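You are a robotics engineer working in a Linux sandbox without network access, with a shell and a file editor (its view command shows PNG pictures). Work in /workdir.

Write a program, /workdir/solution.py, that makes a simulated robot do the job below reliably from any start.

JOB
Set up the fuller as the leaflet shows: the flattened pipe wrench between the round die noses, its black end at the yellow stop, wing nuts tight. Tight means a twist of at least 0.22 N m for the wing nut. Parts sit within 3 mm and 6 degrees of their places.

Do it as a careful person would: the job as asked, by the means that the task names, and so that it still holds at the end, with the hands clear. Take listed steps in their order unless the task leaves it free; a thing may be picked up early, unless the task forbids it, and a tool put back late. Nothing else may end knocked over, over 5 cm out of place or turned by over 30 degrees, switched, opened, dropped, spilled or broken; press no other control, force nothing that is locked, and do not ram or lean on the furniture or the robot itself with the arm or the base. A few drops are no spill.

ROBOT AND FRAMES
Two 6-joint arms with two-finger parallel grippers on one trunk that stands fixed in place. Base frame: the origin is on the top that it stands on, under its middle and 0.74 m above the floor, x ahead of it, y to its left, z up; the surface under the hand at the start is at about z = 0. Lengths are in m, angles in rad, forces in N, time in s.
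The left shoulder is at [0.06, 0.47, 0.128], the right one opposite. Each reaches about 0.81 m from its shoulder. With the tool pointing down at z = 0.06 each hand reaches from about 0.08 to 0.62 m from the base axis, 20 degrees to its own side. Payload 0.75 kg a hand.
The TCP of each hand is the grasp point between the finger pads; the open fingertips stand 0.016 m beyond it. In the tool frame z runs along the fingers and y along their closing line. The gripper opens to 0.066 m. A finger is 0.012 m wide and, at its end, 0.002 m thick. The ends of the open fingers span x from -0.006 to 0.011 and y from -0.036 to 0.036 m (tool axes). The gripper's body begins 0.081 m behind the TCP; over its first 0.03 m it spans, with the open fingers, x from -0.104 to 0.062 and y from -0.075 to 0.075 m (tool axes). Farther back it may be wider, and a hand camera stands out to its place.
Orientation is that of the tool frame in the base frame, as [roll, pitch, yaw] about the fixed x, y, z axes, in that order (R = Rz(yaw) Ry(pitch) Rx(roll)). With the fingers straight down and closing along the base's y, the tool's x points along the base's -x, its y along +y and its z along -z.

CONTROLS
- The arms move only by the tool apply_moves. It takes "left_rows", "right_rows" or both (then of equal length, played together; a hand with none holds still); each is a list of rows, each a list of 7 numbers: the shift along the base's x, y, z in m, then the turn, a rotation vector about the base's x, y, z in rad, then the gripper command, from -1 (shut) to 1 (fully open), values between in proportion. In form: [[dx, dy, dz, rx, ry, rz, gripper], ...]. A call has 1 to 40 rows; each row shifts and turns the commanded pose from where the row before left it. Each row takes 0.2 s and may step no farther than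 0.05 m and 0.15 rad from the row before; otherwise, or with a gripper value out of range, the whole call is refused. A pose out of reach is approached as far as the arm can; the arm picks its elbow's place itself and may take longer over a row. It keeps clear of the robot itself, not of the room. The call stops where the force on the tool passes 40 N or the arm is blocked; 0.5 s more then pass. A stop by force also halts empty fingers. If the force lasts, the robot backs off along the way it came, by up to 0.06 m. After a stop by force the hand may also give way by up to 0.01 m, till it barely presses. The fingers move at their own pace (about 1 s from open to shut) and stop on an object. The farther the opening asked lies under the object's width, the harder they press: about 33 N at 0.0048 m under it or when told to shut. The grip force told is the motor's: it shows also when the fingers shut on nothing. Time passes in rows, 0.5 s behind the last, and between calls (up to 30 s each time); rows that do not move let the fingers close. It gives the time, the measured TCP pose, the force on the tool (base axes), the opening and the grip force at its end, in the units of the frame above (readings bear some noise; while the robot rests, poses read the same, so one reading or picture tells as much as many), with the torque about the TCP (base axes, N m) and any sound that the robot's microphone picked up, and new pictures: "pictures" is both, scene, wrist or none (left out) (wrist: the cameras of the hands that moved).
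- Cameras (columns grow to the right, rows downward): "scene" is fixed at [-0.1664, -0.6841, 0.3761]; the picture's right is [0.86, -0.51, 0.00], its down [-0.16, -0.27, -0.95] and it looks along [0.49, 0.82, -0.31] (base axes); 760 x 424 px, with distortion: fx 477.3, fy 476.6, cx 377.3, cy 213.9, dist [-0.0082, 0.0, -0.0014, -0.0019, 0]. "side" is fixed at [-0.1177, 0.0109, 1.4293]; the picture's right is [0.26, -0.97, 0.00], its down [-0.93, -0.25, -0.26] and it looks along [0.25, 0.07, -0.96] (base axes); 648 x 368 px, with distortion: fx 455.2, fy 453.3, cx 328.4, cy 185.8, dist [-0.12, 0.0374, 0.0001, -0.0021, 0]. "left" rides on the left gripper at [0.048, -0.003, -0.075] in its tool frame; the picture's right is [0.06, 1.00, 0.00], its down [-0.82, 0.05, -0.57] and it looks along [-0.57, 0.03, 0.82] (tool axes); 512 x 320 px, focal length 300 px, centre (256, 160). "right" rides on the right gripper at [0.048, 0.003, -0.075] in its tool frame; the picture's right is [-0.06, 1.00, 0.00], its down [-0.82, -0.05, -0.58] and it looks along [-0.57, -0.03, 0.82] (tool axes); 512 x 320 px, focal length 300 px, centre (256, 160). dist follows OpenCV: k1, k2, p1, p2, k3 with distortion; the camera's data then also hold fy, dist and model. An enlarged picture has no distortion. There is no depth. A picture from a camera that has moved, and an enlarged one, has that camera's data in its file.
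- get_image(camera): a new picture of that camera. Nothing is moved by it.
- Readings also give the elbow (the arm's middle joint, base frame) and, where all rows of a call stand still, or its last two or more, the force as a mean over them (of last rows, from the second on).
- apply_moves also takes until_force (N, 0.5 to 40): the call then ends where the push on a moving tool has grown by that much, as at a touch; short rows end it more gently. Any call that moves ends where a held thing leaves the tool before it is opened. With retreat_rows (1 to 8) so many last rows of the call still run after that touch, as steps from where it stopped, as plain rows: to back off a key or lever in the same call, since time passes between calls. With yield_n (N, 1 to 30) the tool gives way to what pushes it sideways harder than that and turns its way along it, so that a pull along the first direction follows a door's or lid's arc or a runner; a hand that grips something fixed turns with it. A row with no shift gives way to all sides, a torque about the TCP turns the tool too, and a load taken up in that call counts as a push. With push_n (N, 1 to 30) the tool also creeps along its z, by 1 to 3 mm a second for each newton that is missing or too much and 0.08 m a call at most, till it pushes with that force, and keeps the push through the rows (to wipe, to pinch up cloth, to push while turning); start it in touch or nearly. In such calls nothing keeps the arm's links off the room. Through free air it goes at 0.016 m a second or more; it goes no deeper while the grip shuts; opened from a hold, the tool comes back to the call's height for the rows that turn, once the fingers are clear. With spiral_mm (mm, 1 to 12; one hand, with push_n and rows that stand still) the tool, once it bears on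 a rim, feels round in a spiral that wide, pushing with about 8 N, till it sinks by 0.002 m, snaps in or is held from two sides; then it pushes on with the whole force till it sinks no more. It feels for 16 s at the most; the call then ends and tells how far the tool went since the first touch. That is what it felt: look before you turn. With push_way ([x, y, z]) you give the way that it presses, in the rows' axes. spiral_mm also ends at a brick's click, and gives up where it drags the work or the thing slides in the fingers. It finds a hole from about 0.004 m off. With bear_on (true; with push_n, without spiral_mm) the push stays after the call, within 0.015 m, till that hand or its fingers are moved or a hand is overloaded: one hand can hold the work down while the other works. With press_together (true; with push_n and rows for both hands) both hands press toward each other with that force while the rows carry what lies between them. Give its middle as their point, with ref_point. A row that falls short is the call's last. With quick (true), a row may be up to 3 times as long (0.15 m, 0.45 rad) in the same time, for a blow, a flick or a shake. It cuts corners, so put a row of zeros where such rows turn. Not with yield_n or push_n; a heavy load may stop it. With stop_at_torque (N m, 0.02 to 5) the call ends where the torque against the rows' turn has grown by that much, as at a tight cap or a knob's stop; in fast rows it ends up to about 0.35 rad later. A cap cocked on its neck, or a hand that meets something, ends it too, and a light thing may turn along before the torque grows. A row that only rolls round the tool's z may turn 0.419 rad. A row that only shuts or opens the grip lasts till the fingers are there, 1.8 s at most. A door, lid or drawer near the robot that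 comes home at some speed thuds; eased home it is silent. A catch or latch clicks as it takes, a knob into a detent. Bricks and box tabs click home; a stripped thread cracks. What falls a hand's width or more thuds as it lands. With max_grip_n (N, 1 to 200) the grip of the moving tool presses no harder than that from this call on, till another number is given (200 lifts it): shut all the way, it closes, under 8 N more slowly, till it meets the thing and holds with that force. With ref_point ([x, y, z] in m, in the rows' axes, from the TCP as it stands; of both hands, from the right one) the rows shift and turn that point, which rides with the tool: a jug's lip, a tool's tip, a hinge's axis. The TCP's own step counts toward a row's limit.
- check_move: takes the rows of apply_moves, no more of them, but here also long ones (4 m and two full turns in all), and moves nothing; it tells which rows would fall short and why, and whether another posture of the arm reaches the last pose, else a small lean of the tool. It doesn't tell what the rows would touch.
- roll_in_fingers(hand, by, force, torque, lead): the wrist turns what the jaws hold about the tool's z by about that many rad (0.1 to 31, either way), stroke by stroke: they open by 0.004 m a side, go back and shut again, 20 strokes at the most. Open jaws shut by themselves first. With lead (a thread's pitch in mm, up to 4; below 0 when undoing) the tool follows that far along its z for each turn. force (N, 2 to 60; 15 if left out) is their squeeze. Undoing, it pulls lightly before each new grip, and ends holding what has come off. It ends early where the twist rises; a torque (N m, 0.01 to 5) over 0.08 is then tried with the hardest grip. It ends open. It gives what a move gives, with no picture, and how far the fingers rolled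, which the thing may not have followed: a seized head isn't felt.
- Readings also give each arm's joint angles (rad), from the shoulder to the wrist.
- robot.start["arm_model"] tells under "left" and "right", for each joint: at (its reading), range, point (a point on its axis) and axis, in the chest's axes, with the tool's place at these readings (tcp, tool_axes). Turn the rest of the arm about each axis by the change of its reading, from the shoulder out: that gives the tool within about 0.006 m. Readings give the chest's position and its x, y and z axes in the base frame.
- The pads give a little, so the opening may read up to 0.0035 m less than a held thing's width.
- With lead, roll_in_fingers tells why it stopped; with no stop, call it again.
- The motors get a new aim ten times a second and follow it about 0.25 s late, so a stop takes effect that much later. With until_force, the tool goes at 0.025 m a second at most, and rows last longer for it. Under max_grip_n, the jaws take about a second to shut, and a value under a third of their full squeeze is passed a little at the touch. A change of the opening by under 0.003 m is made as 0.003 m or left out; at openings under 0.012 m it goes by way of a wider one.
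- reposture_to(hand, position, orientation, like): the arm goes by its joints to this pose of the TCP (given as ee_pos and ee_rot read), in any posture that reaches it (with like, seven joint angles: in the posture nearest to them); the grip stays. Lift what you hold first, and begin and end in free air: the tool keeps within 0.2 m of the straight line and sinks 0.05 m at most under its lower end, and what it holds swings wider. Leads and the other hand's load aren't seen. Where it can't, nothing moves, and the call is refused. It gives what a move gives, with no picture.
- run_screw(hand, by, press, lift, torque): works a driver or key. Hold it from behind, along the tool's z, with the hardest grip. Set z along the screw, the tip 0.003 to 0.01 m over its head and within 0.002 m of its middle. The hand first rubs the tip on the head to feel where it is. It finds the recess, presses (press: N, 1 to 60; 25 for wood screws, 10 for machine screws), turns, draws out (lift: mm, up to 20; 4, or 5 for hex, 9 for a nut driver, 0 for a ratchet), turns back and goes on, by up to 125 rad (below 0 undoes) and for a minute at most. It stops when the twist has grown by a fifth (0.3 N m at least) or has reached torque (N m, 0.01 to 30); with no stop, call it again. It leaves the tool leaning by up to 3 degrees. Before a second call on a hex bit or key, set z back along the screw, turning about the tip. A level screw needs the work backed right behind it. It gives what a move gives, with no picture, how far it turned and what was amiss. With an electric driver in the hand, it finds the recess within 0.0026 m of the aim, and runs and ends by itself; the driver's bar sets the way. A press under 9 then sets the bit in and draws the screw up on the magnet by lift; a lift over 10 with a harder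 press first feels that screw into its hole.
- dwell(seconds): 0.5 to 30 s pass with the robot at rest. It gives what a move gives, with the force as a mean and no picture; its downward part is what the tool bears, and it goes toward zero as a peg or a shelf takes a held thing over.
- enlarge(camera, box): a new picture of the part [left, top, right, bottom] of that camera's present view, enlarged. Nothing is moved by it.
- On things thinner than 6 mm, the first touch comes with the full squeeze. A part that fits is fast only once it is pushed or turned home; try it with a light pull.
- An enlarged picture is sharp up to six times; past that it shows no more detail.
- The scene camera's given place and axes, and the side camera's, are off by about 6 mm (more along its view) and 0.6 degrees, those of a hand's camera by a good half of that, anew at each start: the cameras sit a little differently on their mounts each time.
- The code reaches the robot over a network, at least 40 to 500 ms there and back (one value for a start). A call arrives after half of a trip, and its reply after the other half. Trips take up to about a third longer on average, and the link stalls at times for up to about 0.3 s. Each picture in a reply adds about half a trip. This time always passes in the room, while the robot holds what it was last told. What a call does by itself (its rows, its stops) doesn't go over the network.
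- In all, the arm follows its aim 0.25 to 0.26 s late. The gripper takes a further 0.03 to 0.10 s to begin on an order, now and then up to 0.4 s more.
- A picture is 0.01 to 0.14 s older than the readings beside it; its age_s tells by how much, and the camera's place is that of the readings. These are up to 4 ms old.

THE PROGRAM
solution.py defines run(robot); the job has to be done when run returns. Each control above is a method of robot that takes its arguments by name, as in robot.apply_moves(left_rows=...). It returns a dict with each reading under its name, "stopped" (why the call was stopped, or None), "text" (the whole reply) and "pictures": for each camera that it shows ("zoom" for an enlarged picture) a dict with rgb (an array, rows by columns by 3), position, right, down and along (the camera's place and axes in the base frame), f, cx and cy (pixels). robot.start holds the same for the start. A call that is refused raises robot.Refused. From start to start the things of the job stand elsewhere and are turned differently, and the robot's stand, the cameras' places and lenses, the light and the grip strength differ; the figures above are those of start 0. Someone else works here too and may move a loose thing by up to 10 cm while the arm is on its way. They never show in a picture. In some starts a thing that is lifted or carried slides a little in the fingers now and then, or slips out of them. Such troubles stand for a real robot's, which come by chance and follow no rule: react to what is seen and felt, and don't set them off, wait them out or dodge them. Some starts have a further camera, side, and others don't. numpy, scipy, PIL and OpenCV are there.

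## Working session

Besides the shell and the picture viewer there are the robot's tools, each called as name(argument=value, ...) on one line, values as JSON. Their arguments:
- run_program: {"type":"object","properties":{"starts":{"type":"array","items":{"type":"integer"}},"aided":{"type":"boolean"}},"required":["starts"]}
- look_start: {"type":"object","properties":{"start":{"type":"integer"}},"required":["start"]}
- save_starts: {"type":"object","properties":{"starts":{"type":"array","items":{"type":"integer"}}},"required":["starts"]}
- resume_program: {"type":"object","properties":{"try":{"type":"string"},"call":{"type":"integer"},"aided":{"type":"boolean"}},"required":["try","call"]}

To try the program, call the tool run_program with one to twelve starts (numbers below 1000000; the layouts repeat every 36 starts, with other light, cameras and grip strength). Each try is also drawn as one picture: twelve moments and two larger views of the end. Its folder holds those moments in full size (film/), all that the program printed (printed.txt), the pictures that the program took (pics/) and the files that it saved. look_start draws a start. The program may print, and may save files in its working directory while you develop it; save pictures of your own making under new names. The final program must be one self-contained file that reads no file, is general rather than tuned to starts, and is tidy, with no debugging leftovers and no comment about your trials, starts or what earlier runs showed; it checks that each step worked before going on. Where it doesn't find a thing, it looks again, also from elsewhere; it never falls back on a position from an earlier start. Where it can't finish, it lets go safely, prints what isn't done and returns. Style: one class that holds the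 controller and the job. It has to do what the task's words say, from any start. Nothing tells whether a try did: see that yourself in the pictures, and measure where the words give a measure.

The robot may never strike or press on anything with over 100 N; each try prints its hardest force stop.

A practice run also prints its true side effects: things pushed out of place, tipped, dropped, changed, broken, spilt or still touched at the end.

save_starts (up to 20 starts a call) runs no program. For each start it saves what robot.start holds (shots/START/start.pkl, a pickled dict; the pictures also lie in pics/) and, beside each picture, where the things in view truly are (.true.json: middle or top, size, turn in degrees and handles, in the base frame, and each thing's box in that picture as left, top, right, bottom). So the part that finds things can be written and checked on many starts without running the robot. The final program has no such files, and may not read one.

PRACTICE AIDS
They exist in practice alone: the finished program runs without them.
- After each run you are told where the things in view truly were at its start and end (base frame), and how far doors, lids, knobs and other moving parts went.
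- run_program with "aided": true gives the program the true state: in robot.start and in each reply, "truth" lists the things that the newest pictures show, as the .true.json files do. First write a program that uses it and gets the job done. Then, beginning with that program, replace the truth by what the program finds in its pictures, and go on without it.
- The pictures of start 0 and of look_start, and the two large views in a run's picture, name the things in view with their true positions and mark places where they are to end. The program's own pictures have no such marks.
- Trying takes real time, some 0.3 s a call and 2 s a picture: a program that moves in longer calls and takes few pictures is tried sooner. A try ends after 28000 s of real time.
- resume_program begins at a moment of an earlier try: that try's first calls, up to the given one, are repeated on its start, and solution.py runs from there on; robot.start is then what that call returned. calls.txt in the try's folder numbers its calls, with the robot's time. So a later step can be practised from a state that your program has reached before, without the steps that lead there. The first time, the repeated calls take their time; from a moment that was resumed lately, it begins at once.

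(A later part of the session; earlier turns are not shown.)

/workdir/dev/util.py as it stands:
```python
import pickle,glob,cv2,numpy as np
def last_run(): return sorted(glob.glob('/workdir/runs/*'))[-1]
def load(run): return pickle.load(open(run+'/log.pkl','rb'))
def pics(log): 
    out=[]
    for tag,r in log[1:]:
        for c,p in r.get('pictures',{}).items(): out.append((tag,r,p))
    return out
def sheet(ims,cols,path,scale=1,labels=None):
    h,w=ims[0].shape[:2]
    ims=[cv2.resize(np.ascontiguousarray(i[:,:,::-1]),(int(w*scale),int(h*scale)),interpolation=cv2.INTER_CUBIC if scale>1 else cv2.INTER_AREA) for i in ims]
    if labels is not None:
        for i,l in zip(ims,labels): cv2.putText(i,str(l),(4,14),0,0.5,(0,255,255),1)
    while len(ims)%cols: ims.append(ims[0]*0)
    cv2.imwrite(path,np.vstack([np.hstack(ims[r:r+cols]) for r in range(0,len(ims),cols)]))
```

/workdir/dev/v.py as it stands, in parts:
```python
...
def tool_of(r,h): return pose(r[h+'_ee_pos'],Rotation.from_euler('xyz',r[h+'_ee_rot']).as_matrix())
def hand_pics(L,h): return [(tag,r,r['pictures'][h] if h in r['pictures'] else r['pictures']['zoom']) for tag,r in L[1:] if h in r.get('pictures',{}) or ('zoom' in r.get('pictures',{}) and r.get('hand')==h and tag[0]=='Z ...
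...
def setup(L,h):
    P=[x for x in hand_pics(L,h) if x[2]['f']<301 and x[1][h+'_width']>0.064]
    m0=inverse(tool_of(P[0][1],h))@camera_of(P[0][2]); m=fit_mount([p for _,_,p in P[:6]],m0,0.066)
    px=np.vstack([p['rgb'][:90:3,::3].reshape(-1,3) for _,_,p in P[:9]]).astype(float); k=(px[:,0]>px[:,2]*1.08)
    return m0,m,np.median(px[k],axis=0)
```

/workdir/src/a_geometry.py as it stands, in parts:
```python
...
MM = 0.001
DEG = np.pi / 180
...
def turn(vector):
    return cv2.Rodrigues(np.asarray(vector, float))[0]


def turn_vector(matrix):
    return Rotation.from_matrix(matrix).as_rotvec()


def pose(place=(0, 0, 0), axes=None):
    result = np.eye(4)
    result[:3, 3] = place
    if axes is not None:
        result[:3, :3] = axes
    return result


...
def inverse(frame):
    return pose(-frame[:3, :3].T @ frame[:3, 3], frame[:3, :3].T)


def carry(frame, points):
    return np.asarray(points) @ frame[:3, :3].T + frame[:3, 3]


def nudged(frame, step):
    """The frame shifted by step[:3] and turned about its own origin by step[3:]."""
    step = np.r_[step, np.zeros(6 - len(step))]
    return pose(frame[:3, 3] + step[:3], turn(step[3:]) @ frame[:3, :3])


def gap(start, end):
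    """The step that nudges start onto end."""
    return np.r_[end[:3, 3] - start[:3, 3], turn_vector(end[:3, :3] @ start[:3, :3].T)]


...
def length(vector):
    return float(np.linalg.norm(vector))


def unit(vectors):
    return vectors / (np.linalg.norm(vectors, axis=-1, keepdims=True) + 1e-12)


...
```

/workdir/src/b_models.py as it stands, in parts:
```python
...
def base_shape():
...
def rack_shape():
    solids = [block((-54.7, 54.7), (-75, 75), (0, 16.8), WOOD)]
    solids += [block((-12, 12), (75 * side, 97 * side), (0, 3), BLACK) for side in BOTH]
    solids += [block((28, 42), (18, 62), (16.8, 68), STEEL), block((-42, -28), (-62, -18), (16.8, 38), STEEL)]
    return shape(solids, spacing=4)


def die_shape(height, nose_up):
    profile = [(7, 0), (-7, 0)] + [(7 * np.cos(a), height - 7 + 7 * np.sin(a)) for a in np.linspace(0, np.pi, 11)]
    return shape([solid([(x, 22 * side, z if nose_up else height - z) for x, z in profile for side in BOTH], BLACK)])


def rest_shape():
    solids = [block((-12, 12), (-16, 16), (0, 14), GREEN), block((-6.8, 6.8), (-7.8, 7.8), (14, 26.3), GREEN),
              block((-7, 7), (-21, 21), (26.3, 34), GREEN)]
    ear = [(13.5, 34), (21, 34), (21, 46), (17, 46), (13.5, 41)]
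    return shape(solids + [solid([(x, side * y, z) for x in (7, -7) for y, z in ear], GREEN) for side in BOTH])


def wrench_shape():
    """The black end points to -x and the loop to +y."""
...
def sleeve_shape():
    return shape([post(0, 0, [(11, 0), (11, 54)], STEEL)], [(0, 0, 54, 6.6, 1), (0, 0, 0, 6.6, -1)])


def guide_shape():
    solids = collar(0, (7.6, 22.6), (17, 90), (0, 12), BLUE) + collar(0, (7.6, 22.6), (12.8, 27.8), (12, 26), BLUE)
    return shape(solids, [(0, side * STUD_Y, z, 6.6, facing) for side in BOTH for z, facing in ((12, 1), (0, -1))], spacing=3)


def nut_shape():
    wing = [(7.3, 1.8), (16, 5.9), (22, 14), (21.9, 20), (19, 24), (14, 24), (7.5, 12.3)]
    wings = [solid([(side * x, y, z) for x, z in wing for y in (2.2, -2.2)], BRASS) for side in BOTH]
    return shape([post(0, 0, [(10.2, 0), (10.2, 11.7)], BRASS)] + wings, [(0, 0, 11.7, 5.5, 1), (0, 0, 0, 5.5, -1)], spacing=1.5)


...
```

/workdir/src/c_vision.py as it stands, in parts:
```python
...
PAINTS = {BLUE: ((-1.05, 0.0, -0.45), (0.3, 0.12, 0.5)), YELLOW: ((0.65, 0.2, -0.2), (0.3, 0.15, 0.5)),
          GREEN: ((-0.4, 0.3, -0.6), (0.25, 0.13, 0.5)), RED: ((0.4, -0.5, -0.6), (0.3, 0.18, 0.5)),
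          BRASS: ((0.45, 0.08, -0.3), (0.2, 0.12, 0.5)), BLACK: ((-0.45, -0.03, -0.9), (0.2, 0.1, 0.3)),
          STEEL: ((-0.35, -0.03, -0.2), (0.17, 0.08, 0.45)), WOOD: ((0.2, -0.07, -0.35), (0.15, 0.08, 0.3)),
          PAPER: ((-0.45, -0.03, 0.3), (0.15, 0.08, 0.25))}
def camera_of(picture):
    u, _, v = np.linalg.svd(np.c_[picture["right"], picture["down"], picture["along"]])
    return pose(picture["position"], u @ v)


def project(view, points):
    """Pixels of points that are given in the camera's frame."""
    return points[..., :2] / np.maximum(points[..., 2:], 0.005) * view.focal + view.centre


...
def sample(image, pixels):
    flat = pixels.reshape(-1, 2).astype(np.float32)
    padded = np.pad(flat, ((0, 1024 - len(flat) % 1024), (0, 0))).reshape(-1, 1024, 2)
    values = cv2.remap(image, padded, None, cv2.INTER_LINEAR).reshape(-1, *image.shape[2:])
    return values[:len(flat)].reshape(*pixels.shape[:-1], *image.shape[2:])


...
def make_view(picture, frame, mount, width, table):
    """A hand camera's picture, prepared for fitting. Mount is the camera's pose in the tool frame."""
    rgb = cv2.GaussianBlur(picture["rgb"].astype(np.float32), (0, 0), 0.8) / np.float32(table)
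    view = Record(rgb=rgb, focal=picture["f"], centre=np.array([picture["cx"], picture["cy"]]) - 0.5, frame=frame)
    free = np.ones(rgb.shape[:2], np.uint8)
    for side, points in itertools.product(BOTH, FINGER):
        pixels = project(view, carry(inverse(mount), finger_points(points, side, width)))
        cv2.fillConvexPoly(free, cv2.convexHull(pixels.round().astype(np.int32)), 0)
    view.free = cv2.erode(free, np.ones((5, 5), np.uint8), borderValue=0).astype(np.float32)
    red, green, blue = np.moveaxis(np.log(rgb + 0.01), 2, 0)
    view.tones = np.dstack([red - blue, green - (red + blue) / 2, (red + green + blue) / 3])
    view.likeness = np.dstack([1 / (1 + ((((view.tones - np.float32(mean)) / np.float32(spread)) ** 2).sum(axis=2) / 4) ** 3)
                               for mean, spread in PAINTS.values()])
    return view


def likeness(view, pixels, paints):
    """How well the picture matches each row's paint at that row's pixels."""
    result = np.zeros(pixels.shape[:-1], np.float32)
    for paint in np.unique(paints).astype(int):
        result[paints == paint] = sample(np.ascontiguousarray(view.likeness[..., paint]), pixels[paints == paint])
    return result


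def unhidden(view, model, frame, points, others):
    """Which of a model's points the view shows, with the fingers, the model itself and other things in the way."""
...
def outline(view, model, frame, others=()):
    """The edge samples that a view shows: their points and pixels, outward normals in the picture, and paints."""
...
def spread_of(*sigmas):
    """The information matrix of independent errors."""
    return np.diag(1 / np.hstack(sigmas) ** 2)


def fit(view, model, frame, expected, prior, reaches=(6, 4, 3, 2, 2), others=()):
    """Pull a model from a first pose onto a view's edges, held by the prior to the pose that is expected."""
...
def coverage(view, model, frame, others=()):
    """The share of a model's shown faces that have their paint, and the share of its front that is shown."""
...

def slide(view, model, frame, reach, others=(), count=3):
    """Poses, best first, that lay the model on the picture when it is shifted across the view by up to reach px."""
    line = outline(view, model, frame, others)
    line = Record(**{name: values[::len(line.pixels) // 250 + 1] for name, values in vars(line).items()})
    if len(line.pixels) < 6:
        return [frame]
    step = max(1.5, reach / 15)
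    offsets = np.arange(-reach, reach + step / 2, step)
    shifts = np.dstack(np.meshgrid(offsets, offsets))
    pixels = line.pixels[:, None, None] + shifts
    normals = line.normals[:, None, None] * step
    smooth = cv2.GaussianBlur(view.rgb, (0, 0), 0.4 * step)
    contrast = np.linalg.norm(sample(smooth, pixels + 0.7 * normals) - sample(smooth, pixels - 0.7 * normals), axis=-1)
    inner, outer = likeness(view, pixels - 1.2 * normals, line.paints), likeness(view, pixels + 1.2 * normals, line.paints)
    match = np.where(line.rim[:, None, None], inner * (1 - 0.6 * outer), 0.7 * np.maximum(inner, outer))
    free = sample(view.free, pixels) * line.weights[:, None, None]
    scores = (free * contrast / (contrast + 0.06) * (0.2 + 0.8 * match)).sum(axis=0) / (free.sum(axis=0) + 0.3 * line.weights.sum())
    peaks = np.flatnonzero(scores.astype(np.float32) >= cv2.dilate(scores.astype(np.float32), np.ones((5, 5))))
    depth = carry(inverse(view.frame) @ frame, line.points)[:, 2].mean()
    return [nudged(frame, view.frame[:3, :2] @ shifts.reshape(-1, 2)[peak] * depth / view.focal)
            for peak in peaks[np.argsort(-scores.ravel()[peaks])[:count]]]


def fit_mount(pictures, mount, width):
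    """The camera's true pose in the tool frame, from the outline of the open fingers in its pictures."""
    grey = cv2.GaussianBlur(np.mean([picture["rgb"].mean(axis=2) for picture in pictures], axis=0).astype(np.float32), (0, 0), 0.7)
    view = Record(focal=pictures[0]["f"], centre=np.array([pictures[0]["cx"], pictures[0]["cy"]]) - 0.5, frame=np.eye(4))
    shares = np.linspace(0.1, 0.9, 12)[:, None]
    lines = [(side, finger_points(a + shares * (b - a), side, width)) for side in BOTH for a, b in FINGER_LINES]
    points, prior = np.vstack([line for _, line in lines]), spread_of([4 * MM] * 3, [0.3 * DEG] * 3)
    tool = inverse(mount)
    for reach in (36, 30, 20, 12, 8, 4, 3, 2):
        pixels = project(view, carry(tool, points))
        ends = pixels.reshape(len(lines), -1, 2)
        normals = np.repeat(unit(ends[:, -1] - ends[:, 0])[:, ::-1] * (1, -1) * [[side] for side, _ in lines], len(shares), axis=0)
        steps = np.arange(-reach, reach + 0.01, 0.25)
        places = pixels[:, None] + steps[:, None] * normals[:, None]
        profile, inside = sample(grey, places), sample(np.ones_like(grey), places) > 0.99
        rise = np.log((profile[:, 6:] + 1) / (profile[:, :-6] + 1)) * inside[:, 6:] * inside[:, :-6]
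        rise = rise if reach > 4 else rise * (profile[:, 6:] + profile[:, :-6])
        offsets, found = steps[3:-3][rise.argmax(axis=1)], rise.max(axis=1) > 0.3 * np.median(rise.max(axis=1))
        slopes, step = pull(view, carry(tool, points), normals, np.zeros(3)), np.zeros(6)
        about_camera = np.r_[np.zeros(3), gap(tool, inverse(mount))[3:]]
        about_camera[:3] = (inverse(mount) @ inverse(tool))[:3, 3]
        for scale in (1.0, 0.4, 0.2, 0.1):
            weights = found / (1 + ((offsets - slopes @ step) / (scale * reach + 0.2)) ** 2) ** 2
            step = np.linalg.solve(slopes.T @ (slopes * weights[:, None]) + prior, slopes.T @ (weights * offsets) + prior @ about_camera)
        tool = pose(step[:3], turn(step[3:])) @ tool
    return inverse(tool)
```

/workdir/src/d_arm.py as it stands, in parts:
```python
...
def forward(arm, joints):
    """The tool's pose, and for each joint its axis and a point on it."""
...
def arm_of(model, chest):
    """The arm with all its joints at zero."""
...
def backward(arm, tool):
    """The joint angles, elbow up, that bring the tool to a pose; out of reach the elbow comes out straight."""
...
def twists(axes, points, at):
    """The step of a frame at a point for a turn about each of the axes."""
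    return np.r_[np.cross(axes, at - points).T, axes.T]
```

```bash
cd /workdir; python3 - <<'E'
s=open('src/c_vision.py').read()
old=s[s.index('def slide('):s.index('def fit_mount(')]
new='''def slide(view, model, frame, reach, others=(), count=1):
    """Scores and poses, best first, that lay the model on the picture when it is shifted across it by up to reach px."""
    line = outline(view, model, frame, others)
    line = Record(**{name: values[::len(line.pixels) // 120 + 1] for name, values in vars(line).items()})
    if len(line.pixels) < 6:
        return []
    level = int(np.clip(np.log2(reach / 6), 0, 3))
    step = 1.25 * 2 ** level
    offsets = step * np.arange(-(reach // step), reach // step + 1)
    shifts = np.dstack(np.meshgrid(offsets, offsets))
    pixels = line.pixels[:, None, None] + shifts
    normals = line.normals[:, None, None] * max(step, 1.6)
    if level not in view.blurred:
        view.blurred[level] = cv2.GaussianBlur(view.rgb, (0, 0), 0.35 * step)
    contrast = np.linalg.norm(np.subtract(*sample(view.blurred[level], np.array([pixels + 0.7 * normals, pixels - 0.7 * normals]))), axis=-1)
    inner, outer = likeness(view, pixels - normals, line.paints), likeness(view, pixels + normals, line.paints)
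    match = np.where(line.rim[:, None, None], inner * (1 - 0.6 * outer), 0.7 * np.maximum(inner, outer))
    free = sample(view.free, pixels) * line.weights[:, None, None]
    scores = (free * contrast / (contrast + 0.06) * (0.2 + 0.8 * match)).sum(axis=0) / (free.sum(axis=0) + 0.3 * line.weights.sum())
    peaks = np.flatnonzero(scores >= cv2.dilate(scores, np.ones((5, 5))))
    depth = carry(inverse(view.frame) @ frame, line.points)[:, 2].mean()
    return [(scores.flat[peak], nudged(frame, view.frame[:3, :2] @ shifts.reshape(-1, 2)[peak] * depth / view.focal))
            for peak in peaks[np.argsort(-scores.ravel()[peaks])[:count]]]


'''
s=s.replace(old,new)
s=s.replace('''centre=np.array([picture["cx"], picture["cy"]]) - 0.5, frame=frame)
    free''','''centre=np.array([picture["cx"], picture["cy"]]) - 0.5, frame=frame, blurred={})
    free''')
s=s.replace('''    view.likeness = np.dstack([1 / (1 + ((((view.tones - np.float32(mean)) / np.float32(spread)) ** 2).sum(axis=2) / 4) ** 3)
                               for mean, spread in PAINTS.values()])''','''    view.likeness = {paint: 1 / (1 + ((((view.tones - np.float32(mean)) / np.float32(spread)) ** 2).sum(axis=2) / 4) ** 3)
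                     for paint, (mean, spread) in PAINTS.items()}''')
s=s.replace("sample(np.ascontiguousarray(view.likeness[..., paint]), pixels[paints == paint])","sample(view.likeness[paint], pixels[paints == paint])")
open('src/c_vision.py','w').write(s)
E
cat > src/f_core.py <<'E'


# The spread of an arm's unknown errors: lasting joint offsets, passing ones, the tool's mounting, the arm's stand.
ARM_ERRORS = np.r_[np.array([0.7, 0.3, 0.3, 2.2, 1.6, 3.0, 0.05, 0.05, 0.07, 0.12, 0.2, 0.15]) * DEG,
                   [1 * MM] * 3, [0.15 * DEG] * 3, [1.5 * MM] * 3, [0.25 * DEG] * 3]
ALL_ERRORS = np.r_[ARM_ERRORS, ARM_ERRORS, 0.03, 0.03, 8 * DEG]
STICTION = np.array([5, 8, 6, 2, 1, 5]) * 1e-3
OPEN = 0.066


class Fitter:
    """The controller of both arms and the job of setting up the fuller."""

    def __init__(self, robot):
        self.robot, self.now = robot, robot.start
        self.hands = [self.new_hand("left", 1, 0), self.new_hand("right", -1, 24)]
        self.errors, self.doubt = np.zeros(len(ALL_ERRORS)), np.diag(ALL_ERRORS ** 2)
        self.base = Record(name="base", model=base_shape(), frame=None)

    # ------------------------------------------------------------ where the hands truly are

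    def new_hand(self, name, side, first):
        hand = Record(name=name, side=side, arm=arm_of(self.now["arm_model"][name], self.now["chest position"]),
                      slots=np.arange(first, first + 24), slack=np.zeros(6), opening=OPEN, held=None)
        hand.mount = inverse(self.reading(hand)) @ camera_of(self.now["pictures"][name])
        hand.joints = backward(hand.arm, self.reading(hand))
        return hand

    def reading(self, hand):
        return pose(self.now[hand.name + "_ee_pos"], Rotation.from_euler("xyz", self.now[hand.name + "_ee_rot"]).as_matrix())

    def corrections(self, hand):
        """The joint offsets, the stand's displacement and the tool's, as learnt from the pictures of the base."""
        lasting, passing, tool, stand = self.errors[hand.slots].reshape(4, 6)
        shoulder = pose(hand.arm.points[1])
        return lasting + passing, nudged(shoulder, stand) @ inverse(shoulder), nudged(np.eye(4), tool)

    def tool(self, hand, joints=None):
        """The true pose of the tool at these joint readings, or at the present ones."""
        offsets, stand, tool = self.corrections(hand)
        return stand @ forward(hand.arm, (hand.joints if joints is None else joints) + offsets)[0] @ tool

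    def joints_for(self, hand, frame):
        offsets, stand, tool = self.corrections(hand)
        return backward(hand.arm, inverse(stand) @ frame @ inverse(tool)) - offsets

    def forget(self, hand, amount):
        """Let the passing offsets fade, as they do when the arm moves or its load changes."""
        keep = np.ones(len(self.errors))
        keep[hand.slots[6:12]] = np.exp(-amount)
        self.errors *= keep
        self.doubt = self.doubt * np.outer(keep, keep) + np.diag((1 - keep ** 2) * ALL_ERRORS ** 2)

    def sway(self, view, point):
        """How each error would seem to move a thing at this point in the view."""
        hand = view.hand
        tool, axes, points = forward(hand.arm, view.joints + self.corrections(hand)[0])
        joints, turned = twists(axes, points, point), tool[:3, :3]
        result = np.zeros((6, len(self.errors)))
        result[:, hand.slots] = -np.c_[joints, joints, np.r_[turned, 0 * turned], twists(turned.T, tool[:3, 3], point),
                                       np.eye(6, 3), twists(np.eye(3), hand.arm.points[1], point)]
        return result

    def anchor(self, view, others=(), reach=0):
        """Fit the base in a view and learn the arm's errors from it."""
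        base = self.base
        if coverage(view, base.model, base.frame, others)[1] < 0.08:
            return False
        sway = self.sway(view, base.frame[:3, 3])
        sway[[0, 1, 5], [-3, -2, -1]] = 1
        expected = sway @ self.doubt @ sway.T + np.diag(np.r_[[0.1 * MM] * 3, [0.03 * DEG] * 3] ** 2)
        prior = np.linalg.inv(expected)
        starts = [base.frame] + [frame for _, frame in slide(view, base.model, base.frame, reach or 10, others, 3 if reach else 1)]
        reaches = (14, 10, 7, 5, 3, 2, 2) if reach else (5, 3, 2, 2)
        found = max((fit(view, base.model, start, base.frame, prior, reaches, others) for start in starts), key=lambda one: one.support)
        view.support = found.support
        if found.support < 0.42:
            return False
        gain = self.doubt @ sway.T @ prior
        change = gain @ gap(base.frame, found.frame)
        self.errors += change
        self.doubt -= gain @ (expected - np.linalg.inv(prior + found.seen)) @ gain.T
        base.frame = nudged(base.frame, [change[-3], change[-2], 0, 0, 0, change[-1]])
        view.frame = self.tool(view.hand, view.joints) @ view.hand.mount
        return True

    def view(self, hand, picture, joints, width):
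        view = make_view(picture, self.tool(hand, joints) @ hand.mount, hand.mount, width, hand.table)
        view.hand, view.joints = hand, joints
        return view
E
cat >> dev/v.py <<'E'
for f in('d_arm','f_core'): exec(compile(open(f'/workdir/src/{f}.py').read(),f,'exec'))
def truth_frames(st):
    out=[]
    for t in st['truth']:
        n=t['name']; k={'die guide':('guide',90),'stock rest':('rest',90),'flattened pipe wrench':('wrench',-90),'spacer sleeve':('sleeve',0),'wing nut':('nut',0),'short round-nosed die':('short',90),'long round-nosed die':('long',90),'leaflet':('leaflet',90)}.get(n)
        if k is None: continue
        T=pose([*t['centre'][:2],0.004 if k[0] in('short','long') else 0],turn(Z*(t['yaw']+k[1])*DEG))
        if k[0]=='wrench': T=T@pose([0,-0.011,0])
        out.append((k[0],T))
        if k[0]=='short': out.append(('rack',pose([t['centre'][0]+.035,t['centre'][1]-.04,0])))
    return out
def calibrated(d):
    L=load(d); st=L[0][1]; F=Fitter(Record(start=st)); V=[]
    t=[t for t in st['truth'] if t['name'].startswith('short round')][0]['centre']; F.base.frame=pose([t[0]+.031,t[1]+.28,0])
    for hand in F.hands:
        m0,hand.mount,hand.table=setup(L,hand.name)
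        for tag,r,p in hand_pics(L,hand.name):
            V.append(F.view(hand,p,backward(hand.arm,tool_of(r,hand.name)),r[hand.name+'_width'])); V[-1].tag=tag
    for rnd in(0,1):
        F.doubt=np.diag(ALL_ERRORS**2); n=0
        for v in V:
            F.forget(v.hand,9); v.frame=F.tool(v.hand,v.joints)@v.hand.mount
            if coverage(v,F.base.model,F.base.frame)[1]>.3 and (rnd or v.tag=='survey'): n+=F.anchor(v,reach=0 if rnd else 45)
    for v in V: F.forget(v.hand,9); v.frame=F.tool(v.hand,v.joints)@v.hand.mount
    return F,V,truth_frames(st)
E
cat > /tmp/v3.py <<'E'
exec(open('/workdir/dev/v.py').read())
np.set_printoptions(linewidth=220,suppress=True,precision=2)
M=dict(guide=guide_shape(),rest=rest_shape(),wrench=wrench_shape(),sleeve=sleeve_shape(),nut=nut_shape(),short=die_shape(34,True),long=die_shape(64,False),rack=rack_shape(),base=base_shape())
import collections; S=collections.defaultdict(list); IM=collections.defaultdict(list); DS=collections.defaultdict(list)
for d in sorted(glob.glob('/workdir/runs/008*')):
    t0=time.time(); F,V,TR=calibrated(d); TR=[t for t in TR if t[0] in M]+[('base',F.base.frame)]; E=[]
    for v in V:
        for n,T in TR:
            oth=[(M[a],b) for a,b in TR if b is not T and length(b[:3,3]-T[:3,3])<.2]
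            if coverage(v,M[n],T,oth)[1]<(.4 if n in('base','wrench','guide','rack') else .7) or length(T[:3,3]-v.frame[:3,3])>.5: continue
            pr=spread_of([.006,.006,.002],[1*DEG,1*DEG,4*DEG]); st=[T]+[f for _,f in slide(v,M[n],T,10,oth)]
            b=max((fit(v,M[n],f,T,pr,others=oth) for f in st),key=lambda a:a.support); E.append(gap(T,b.frame)[:3])
            m=M[n]; eye=carry(inverse(b.frame),v.frame[:3,3]); f=m.faces[(unit(eye-m.faces[:,:3])*m.faces[:,3:6]).sum(1)>.35]; f=f[unhidden(v,m,b.frame,f[:,:3],oth)]
            tn=sample(v.tones,project(v,carry(inverse(v.frame)@b.frame,f[:,:3])))
            for p in np.unique(f[:,6]):
                for up in(0,1):
                    k=(f[:,6]==p)&((f[:,5]>.7)==up); S[n,int(p),up].append(tn[k][::k.sum()//40+1])
            DS[n].append(Record(p=None,v=Record(**{k:x for k,x in vars(v).items() if k in('rgb','focal','centre','frame','free')}),T=b.frame,s=b.support,dist=length(T[:3,3]-v.frame[:3,3]),oth=None)) if length(T[:3,3]-v.frame[:3,3])<.33 and n in('wrench','nut') else 0
    print(d[-7:],F.base.frame[:2,3]*1e3,np.degrees(turn_vector(F.base.frame[:3,:3])[2]).round(2),'err',np.median(E,0)*1e3,np.std(E,0)*1e3,round(time.time()-t0))
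for k,v in sorted(S.items()):
    a=np.vstack(v)
    if len(a): print(k,len(a),np.percentile(a,[8,50,92],axis=0).T.round(2).tolist())
pickle.dump(dict(DS),open('/tmp/ds.pkl','wb')); print({k:len(v) for k,v in DS.items()})
E
python3 /tmp/v3.py 2>&1
```

```text
_start0 [331.08 129.16] -0.07 err [ 0.62 -0.84 -0.1 ] [0.6  0.82 0.34] 9
start11 [328.59  32.93] 0.15 err [-0.98  1.9  -0.07] [0.97 1.43 0.36] 11
_start2 [331.57 -69.68] 0.51 err [ 3.38 -0.42 -0.32] [2.44 0.79 0.6 ] 9
start20 [337.07  29.31] 0.02 err [ 0.37 -0.2  -0.05] [3.44 0.54 0.37] 9
start22 [336.9   25.69] -0.88 err [ 3.59 -1.54  0.  ] [3.29 2.29 0.41] 10
start27 [280.89 -20.3 ] 0.06 err [ 0.42 -0.16 -0.12] [0.62 0.71 0.36] 10
start30 [282.99  82.92] 0.52 err [1.95 2.75 0.04] [1.73 1.57 0.43] 9
start32 [334.01  30.09] 0.53 err [ 2.35  0.53 -0.01] [2.11 0.8  0.44] 8
start34 [328.74  28.44] -0.11 err [-1.24 -0.97 -0.06] [0.91 0.89 0.29] 9
_start5 [276.69 -21.76] -0.15 err [-2.95 -1.58 -0.29] [1.43 1.13 0.5 ] 9
_start7 [333.1  -68.78] 0.34 err [ 3.23  0.38 -0.09] [1.88 0.89 0.5 ] 11
_start8 [331.65  75.9 ] 0.02 err [ 1.61 -3.59 -0.13] [0.81 1.75 0.37] 9
('base', 0, 0) 5539 [[-0.7, -0.57, -0.25], [-0.08, -0.06, -0.04], [-0.86, -0.64, -0.41]]
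('base', 0, 1) 7379 [[-0.77, -0.7, -0.57], [-0.07, -0.05, -0.04], [-0.52, -0.29, -0.13]]
('base', 1, 0) 3213 [[-0.22, 0.25, 0.43], [-0.02, 0.1, 0.17], [-0.64, -0.43, -0.24]]
('base', 1, 1) 1283 [[0.35, 0.49, 0.59], [0.15, 0.21, 0.26], [-0.19, -0.02, 0.15]]
('base', 6, 0) 5633 [[-0.59, -0.42, -0.26], [-0.07, -0.05, -0.04], [-0.56, -0.34, -0.08]]
('base', 6, 1) 2955 [[-0.5, -0.37, -0.23], [-0.06, -0.05, -0.03], [-0.3, -0.01, 0.25]]
('guide', 0, 0) 2143 [[-0.7, -0.55, -0.32], [-0.08, -0.06, -0.05], [-0.91, -0.71, -0.49]]
('guide', 0, 1) 3148 [[-0.77, -0.71, -0.51], [-0.07, -0.06, -0.04], [-0.54, -0.3, -0.15]]
('long', 5, 0) 1362 [[-0.31, -0.23, -0.11], [-0.08, -0.06, -0.03], [-0.97, -0.83, -0.63]]
('long', 5, 1) 1298 [[-0.42, -0.34, -0.12], [-0.07, -0.05, -0.03], [-0.62, -0.43, -0.15]]
('nut', 4, 0) 1006 [[0.19, 0.36, 0.5], [-0.0, 0.07, 0.13], [-0.62, -0.4, -0.05]]
('nut', 4, 1) 985 [[0.21, 0.36, 0.46], [0.05, 0.11, 0.16], [-0.34, -0.1, 0.16]]
('rack', 5, 0) 85 [[-0.23, -0.12, -0.03], [-0.06, -0.04, -0.01], [-0.8, -0.61, -0.25]]
('rack', 5, 1) 627 [[-0.39, -0.29, -0.13], [-0.07, -0.05, -0.04], [-0.81, -0.62, 0.09]]
('rack', 6, 0) 1500 [[-0.19, -0.12, -0.05], [-0.05, -0.04, -0.02], [-0.59, -0.43, -0.22]]
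('rack', 6, 1) 1267 [[-0.48, -0.35, -0.2], [-0.06, -0.04, -0.03], [-0.16, 0.08, 0.25]]
('rack', 7, 0) 884 [[-0.16, -0.03, 0.09], [-0.08, -0.05, -0.03], [-0.8, -0.63, -0.43]]
('rack', 7, 1) 1936 [[-0.02, 0.11, 0.19], [-0.05, -0.02, -0.0], [-0.54, -0.28, -0.05]]
('rest', 2, 0) 1912 [[-0.38, -0.3, -0.15], [0.03, 0.12, 0.21], [-0.8, -0.57, -0.32]]
('rest', 2, 1) 2064 [[-0.36, -0.31, -0.16], [0.08, 0.16, 0.22], [-0.69, -0.4, -0.15]]
('short', 5, 0) 695 [[-0.32, -0.25, -0.11], [-0.08, -0.06, -0.04], [-0.91, -0.77, -0.57]]
('short', 5, 1) 733 [[-0.38, -0.31, -0.15], [-0.07, -0.06, -0.04], [-0.69, -0.54, -0.32]]
('sleeve', 6, 0) 5595 [[-0.27, -0.16, -0.08], [-0.04, -0.03, -0.01], [-0.47, -0.31, -0.18]]
('sleeve', 6, 1) 4461 [[-0.41, -0.31, -0.2], [-0.05, -0.04, -0.03], [-0.21, 0.03, 0.25]]
('wrench', 3, 0) 196 [[-0.16, 0.03, 0.23], [-0.3, -0.2, -0.12], [-0.83, -0.66, -0.47]]
('wrench', 3, 1) 262 [[0.16, 0.32, 0.43], [-0.38, -0.33, -0.26], [-0.48, -0.33, -0.24]]
('wrench', 5, 0) 39 [[-0.35, -0.23, -0.1], [-0.08, -0.05, -0.02], [-0.76, -0.63, -0.41]]
('wrench', 5, 1) 272 [[-0.43, -0.37, -0.27], [-0.07, -0.06, -0.04], [-0.59, -0.52, -0.46]]
('wrench', 6, 0) 72 [[-0.26, -0.16, -0.03], [-0.06, -0.04, -0.01], [-0.61, -0.38, -0.16]]
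('wrench', 6, 1) 96 [[-0.33, -0.25, -0.14], [-0.08, -0.05, -0.03], [-0.31, -0.1, 0.12]]
{'wrench': 2, 'nut': 9}
```

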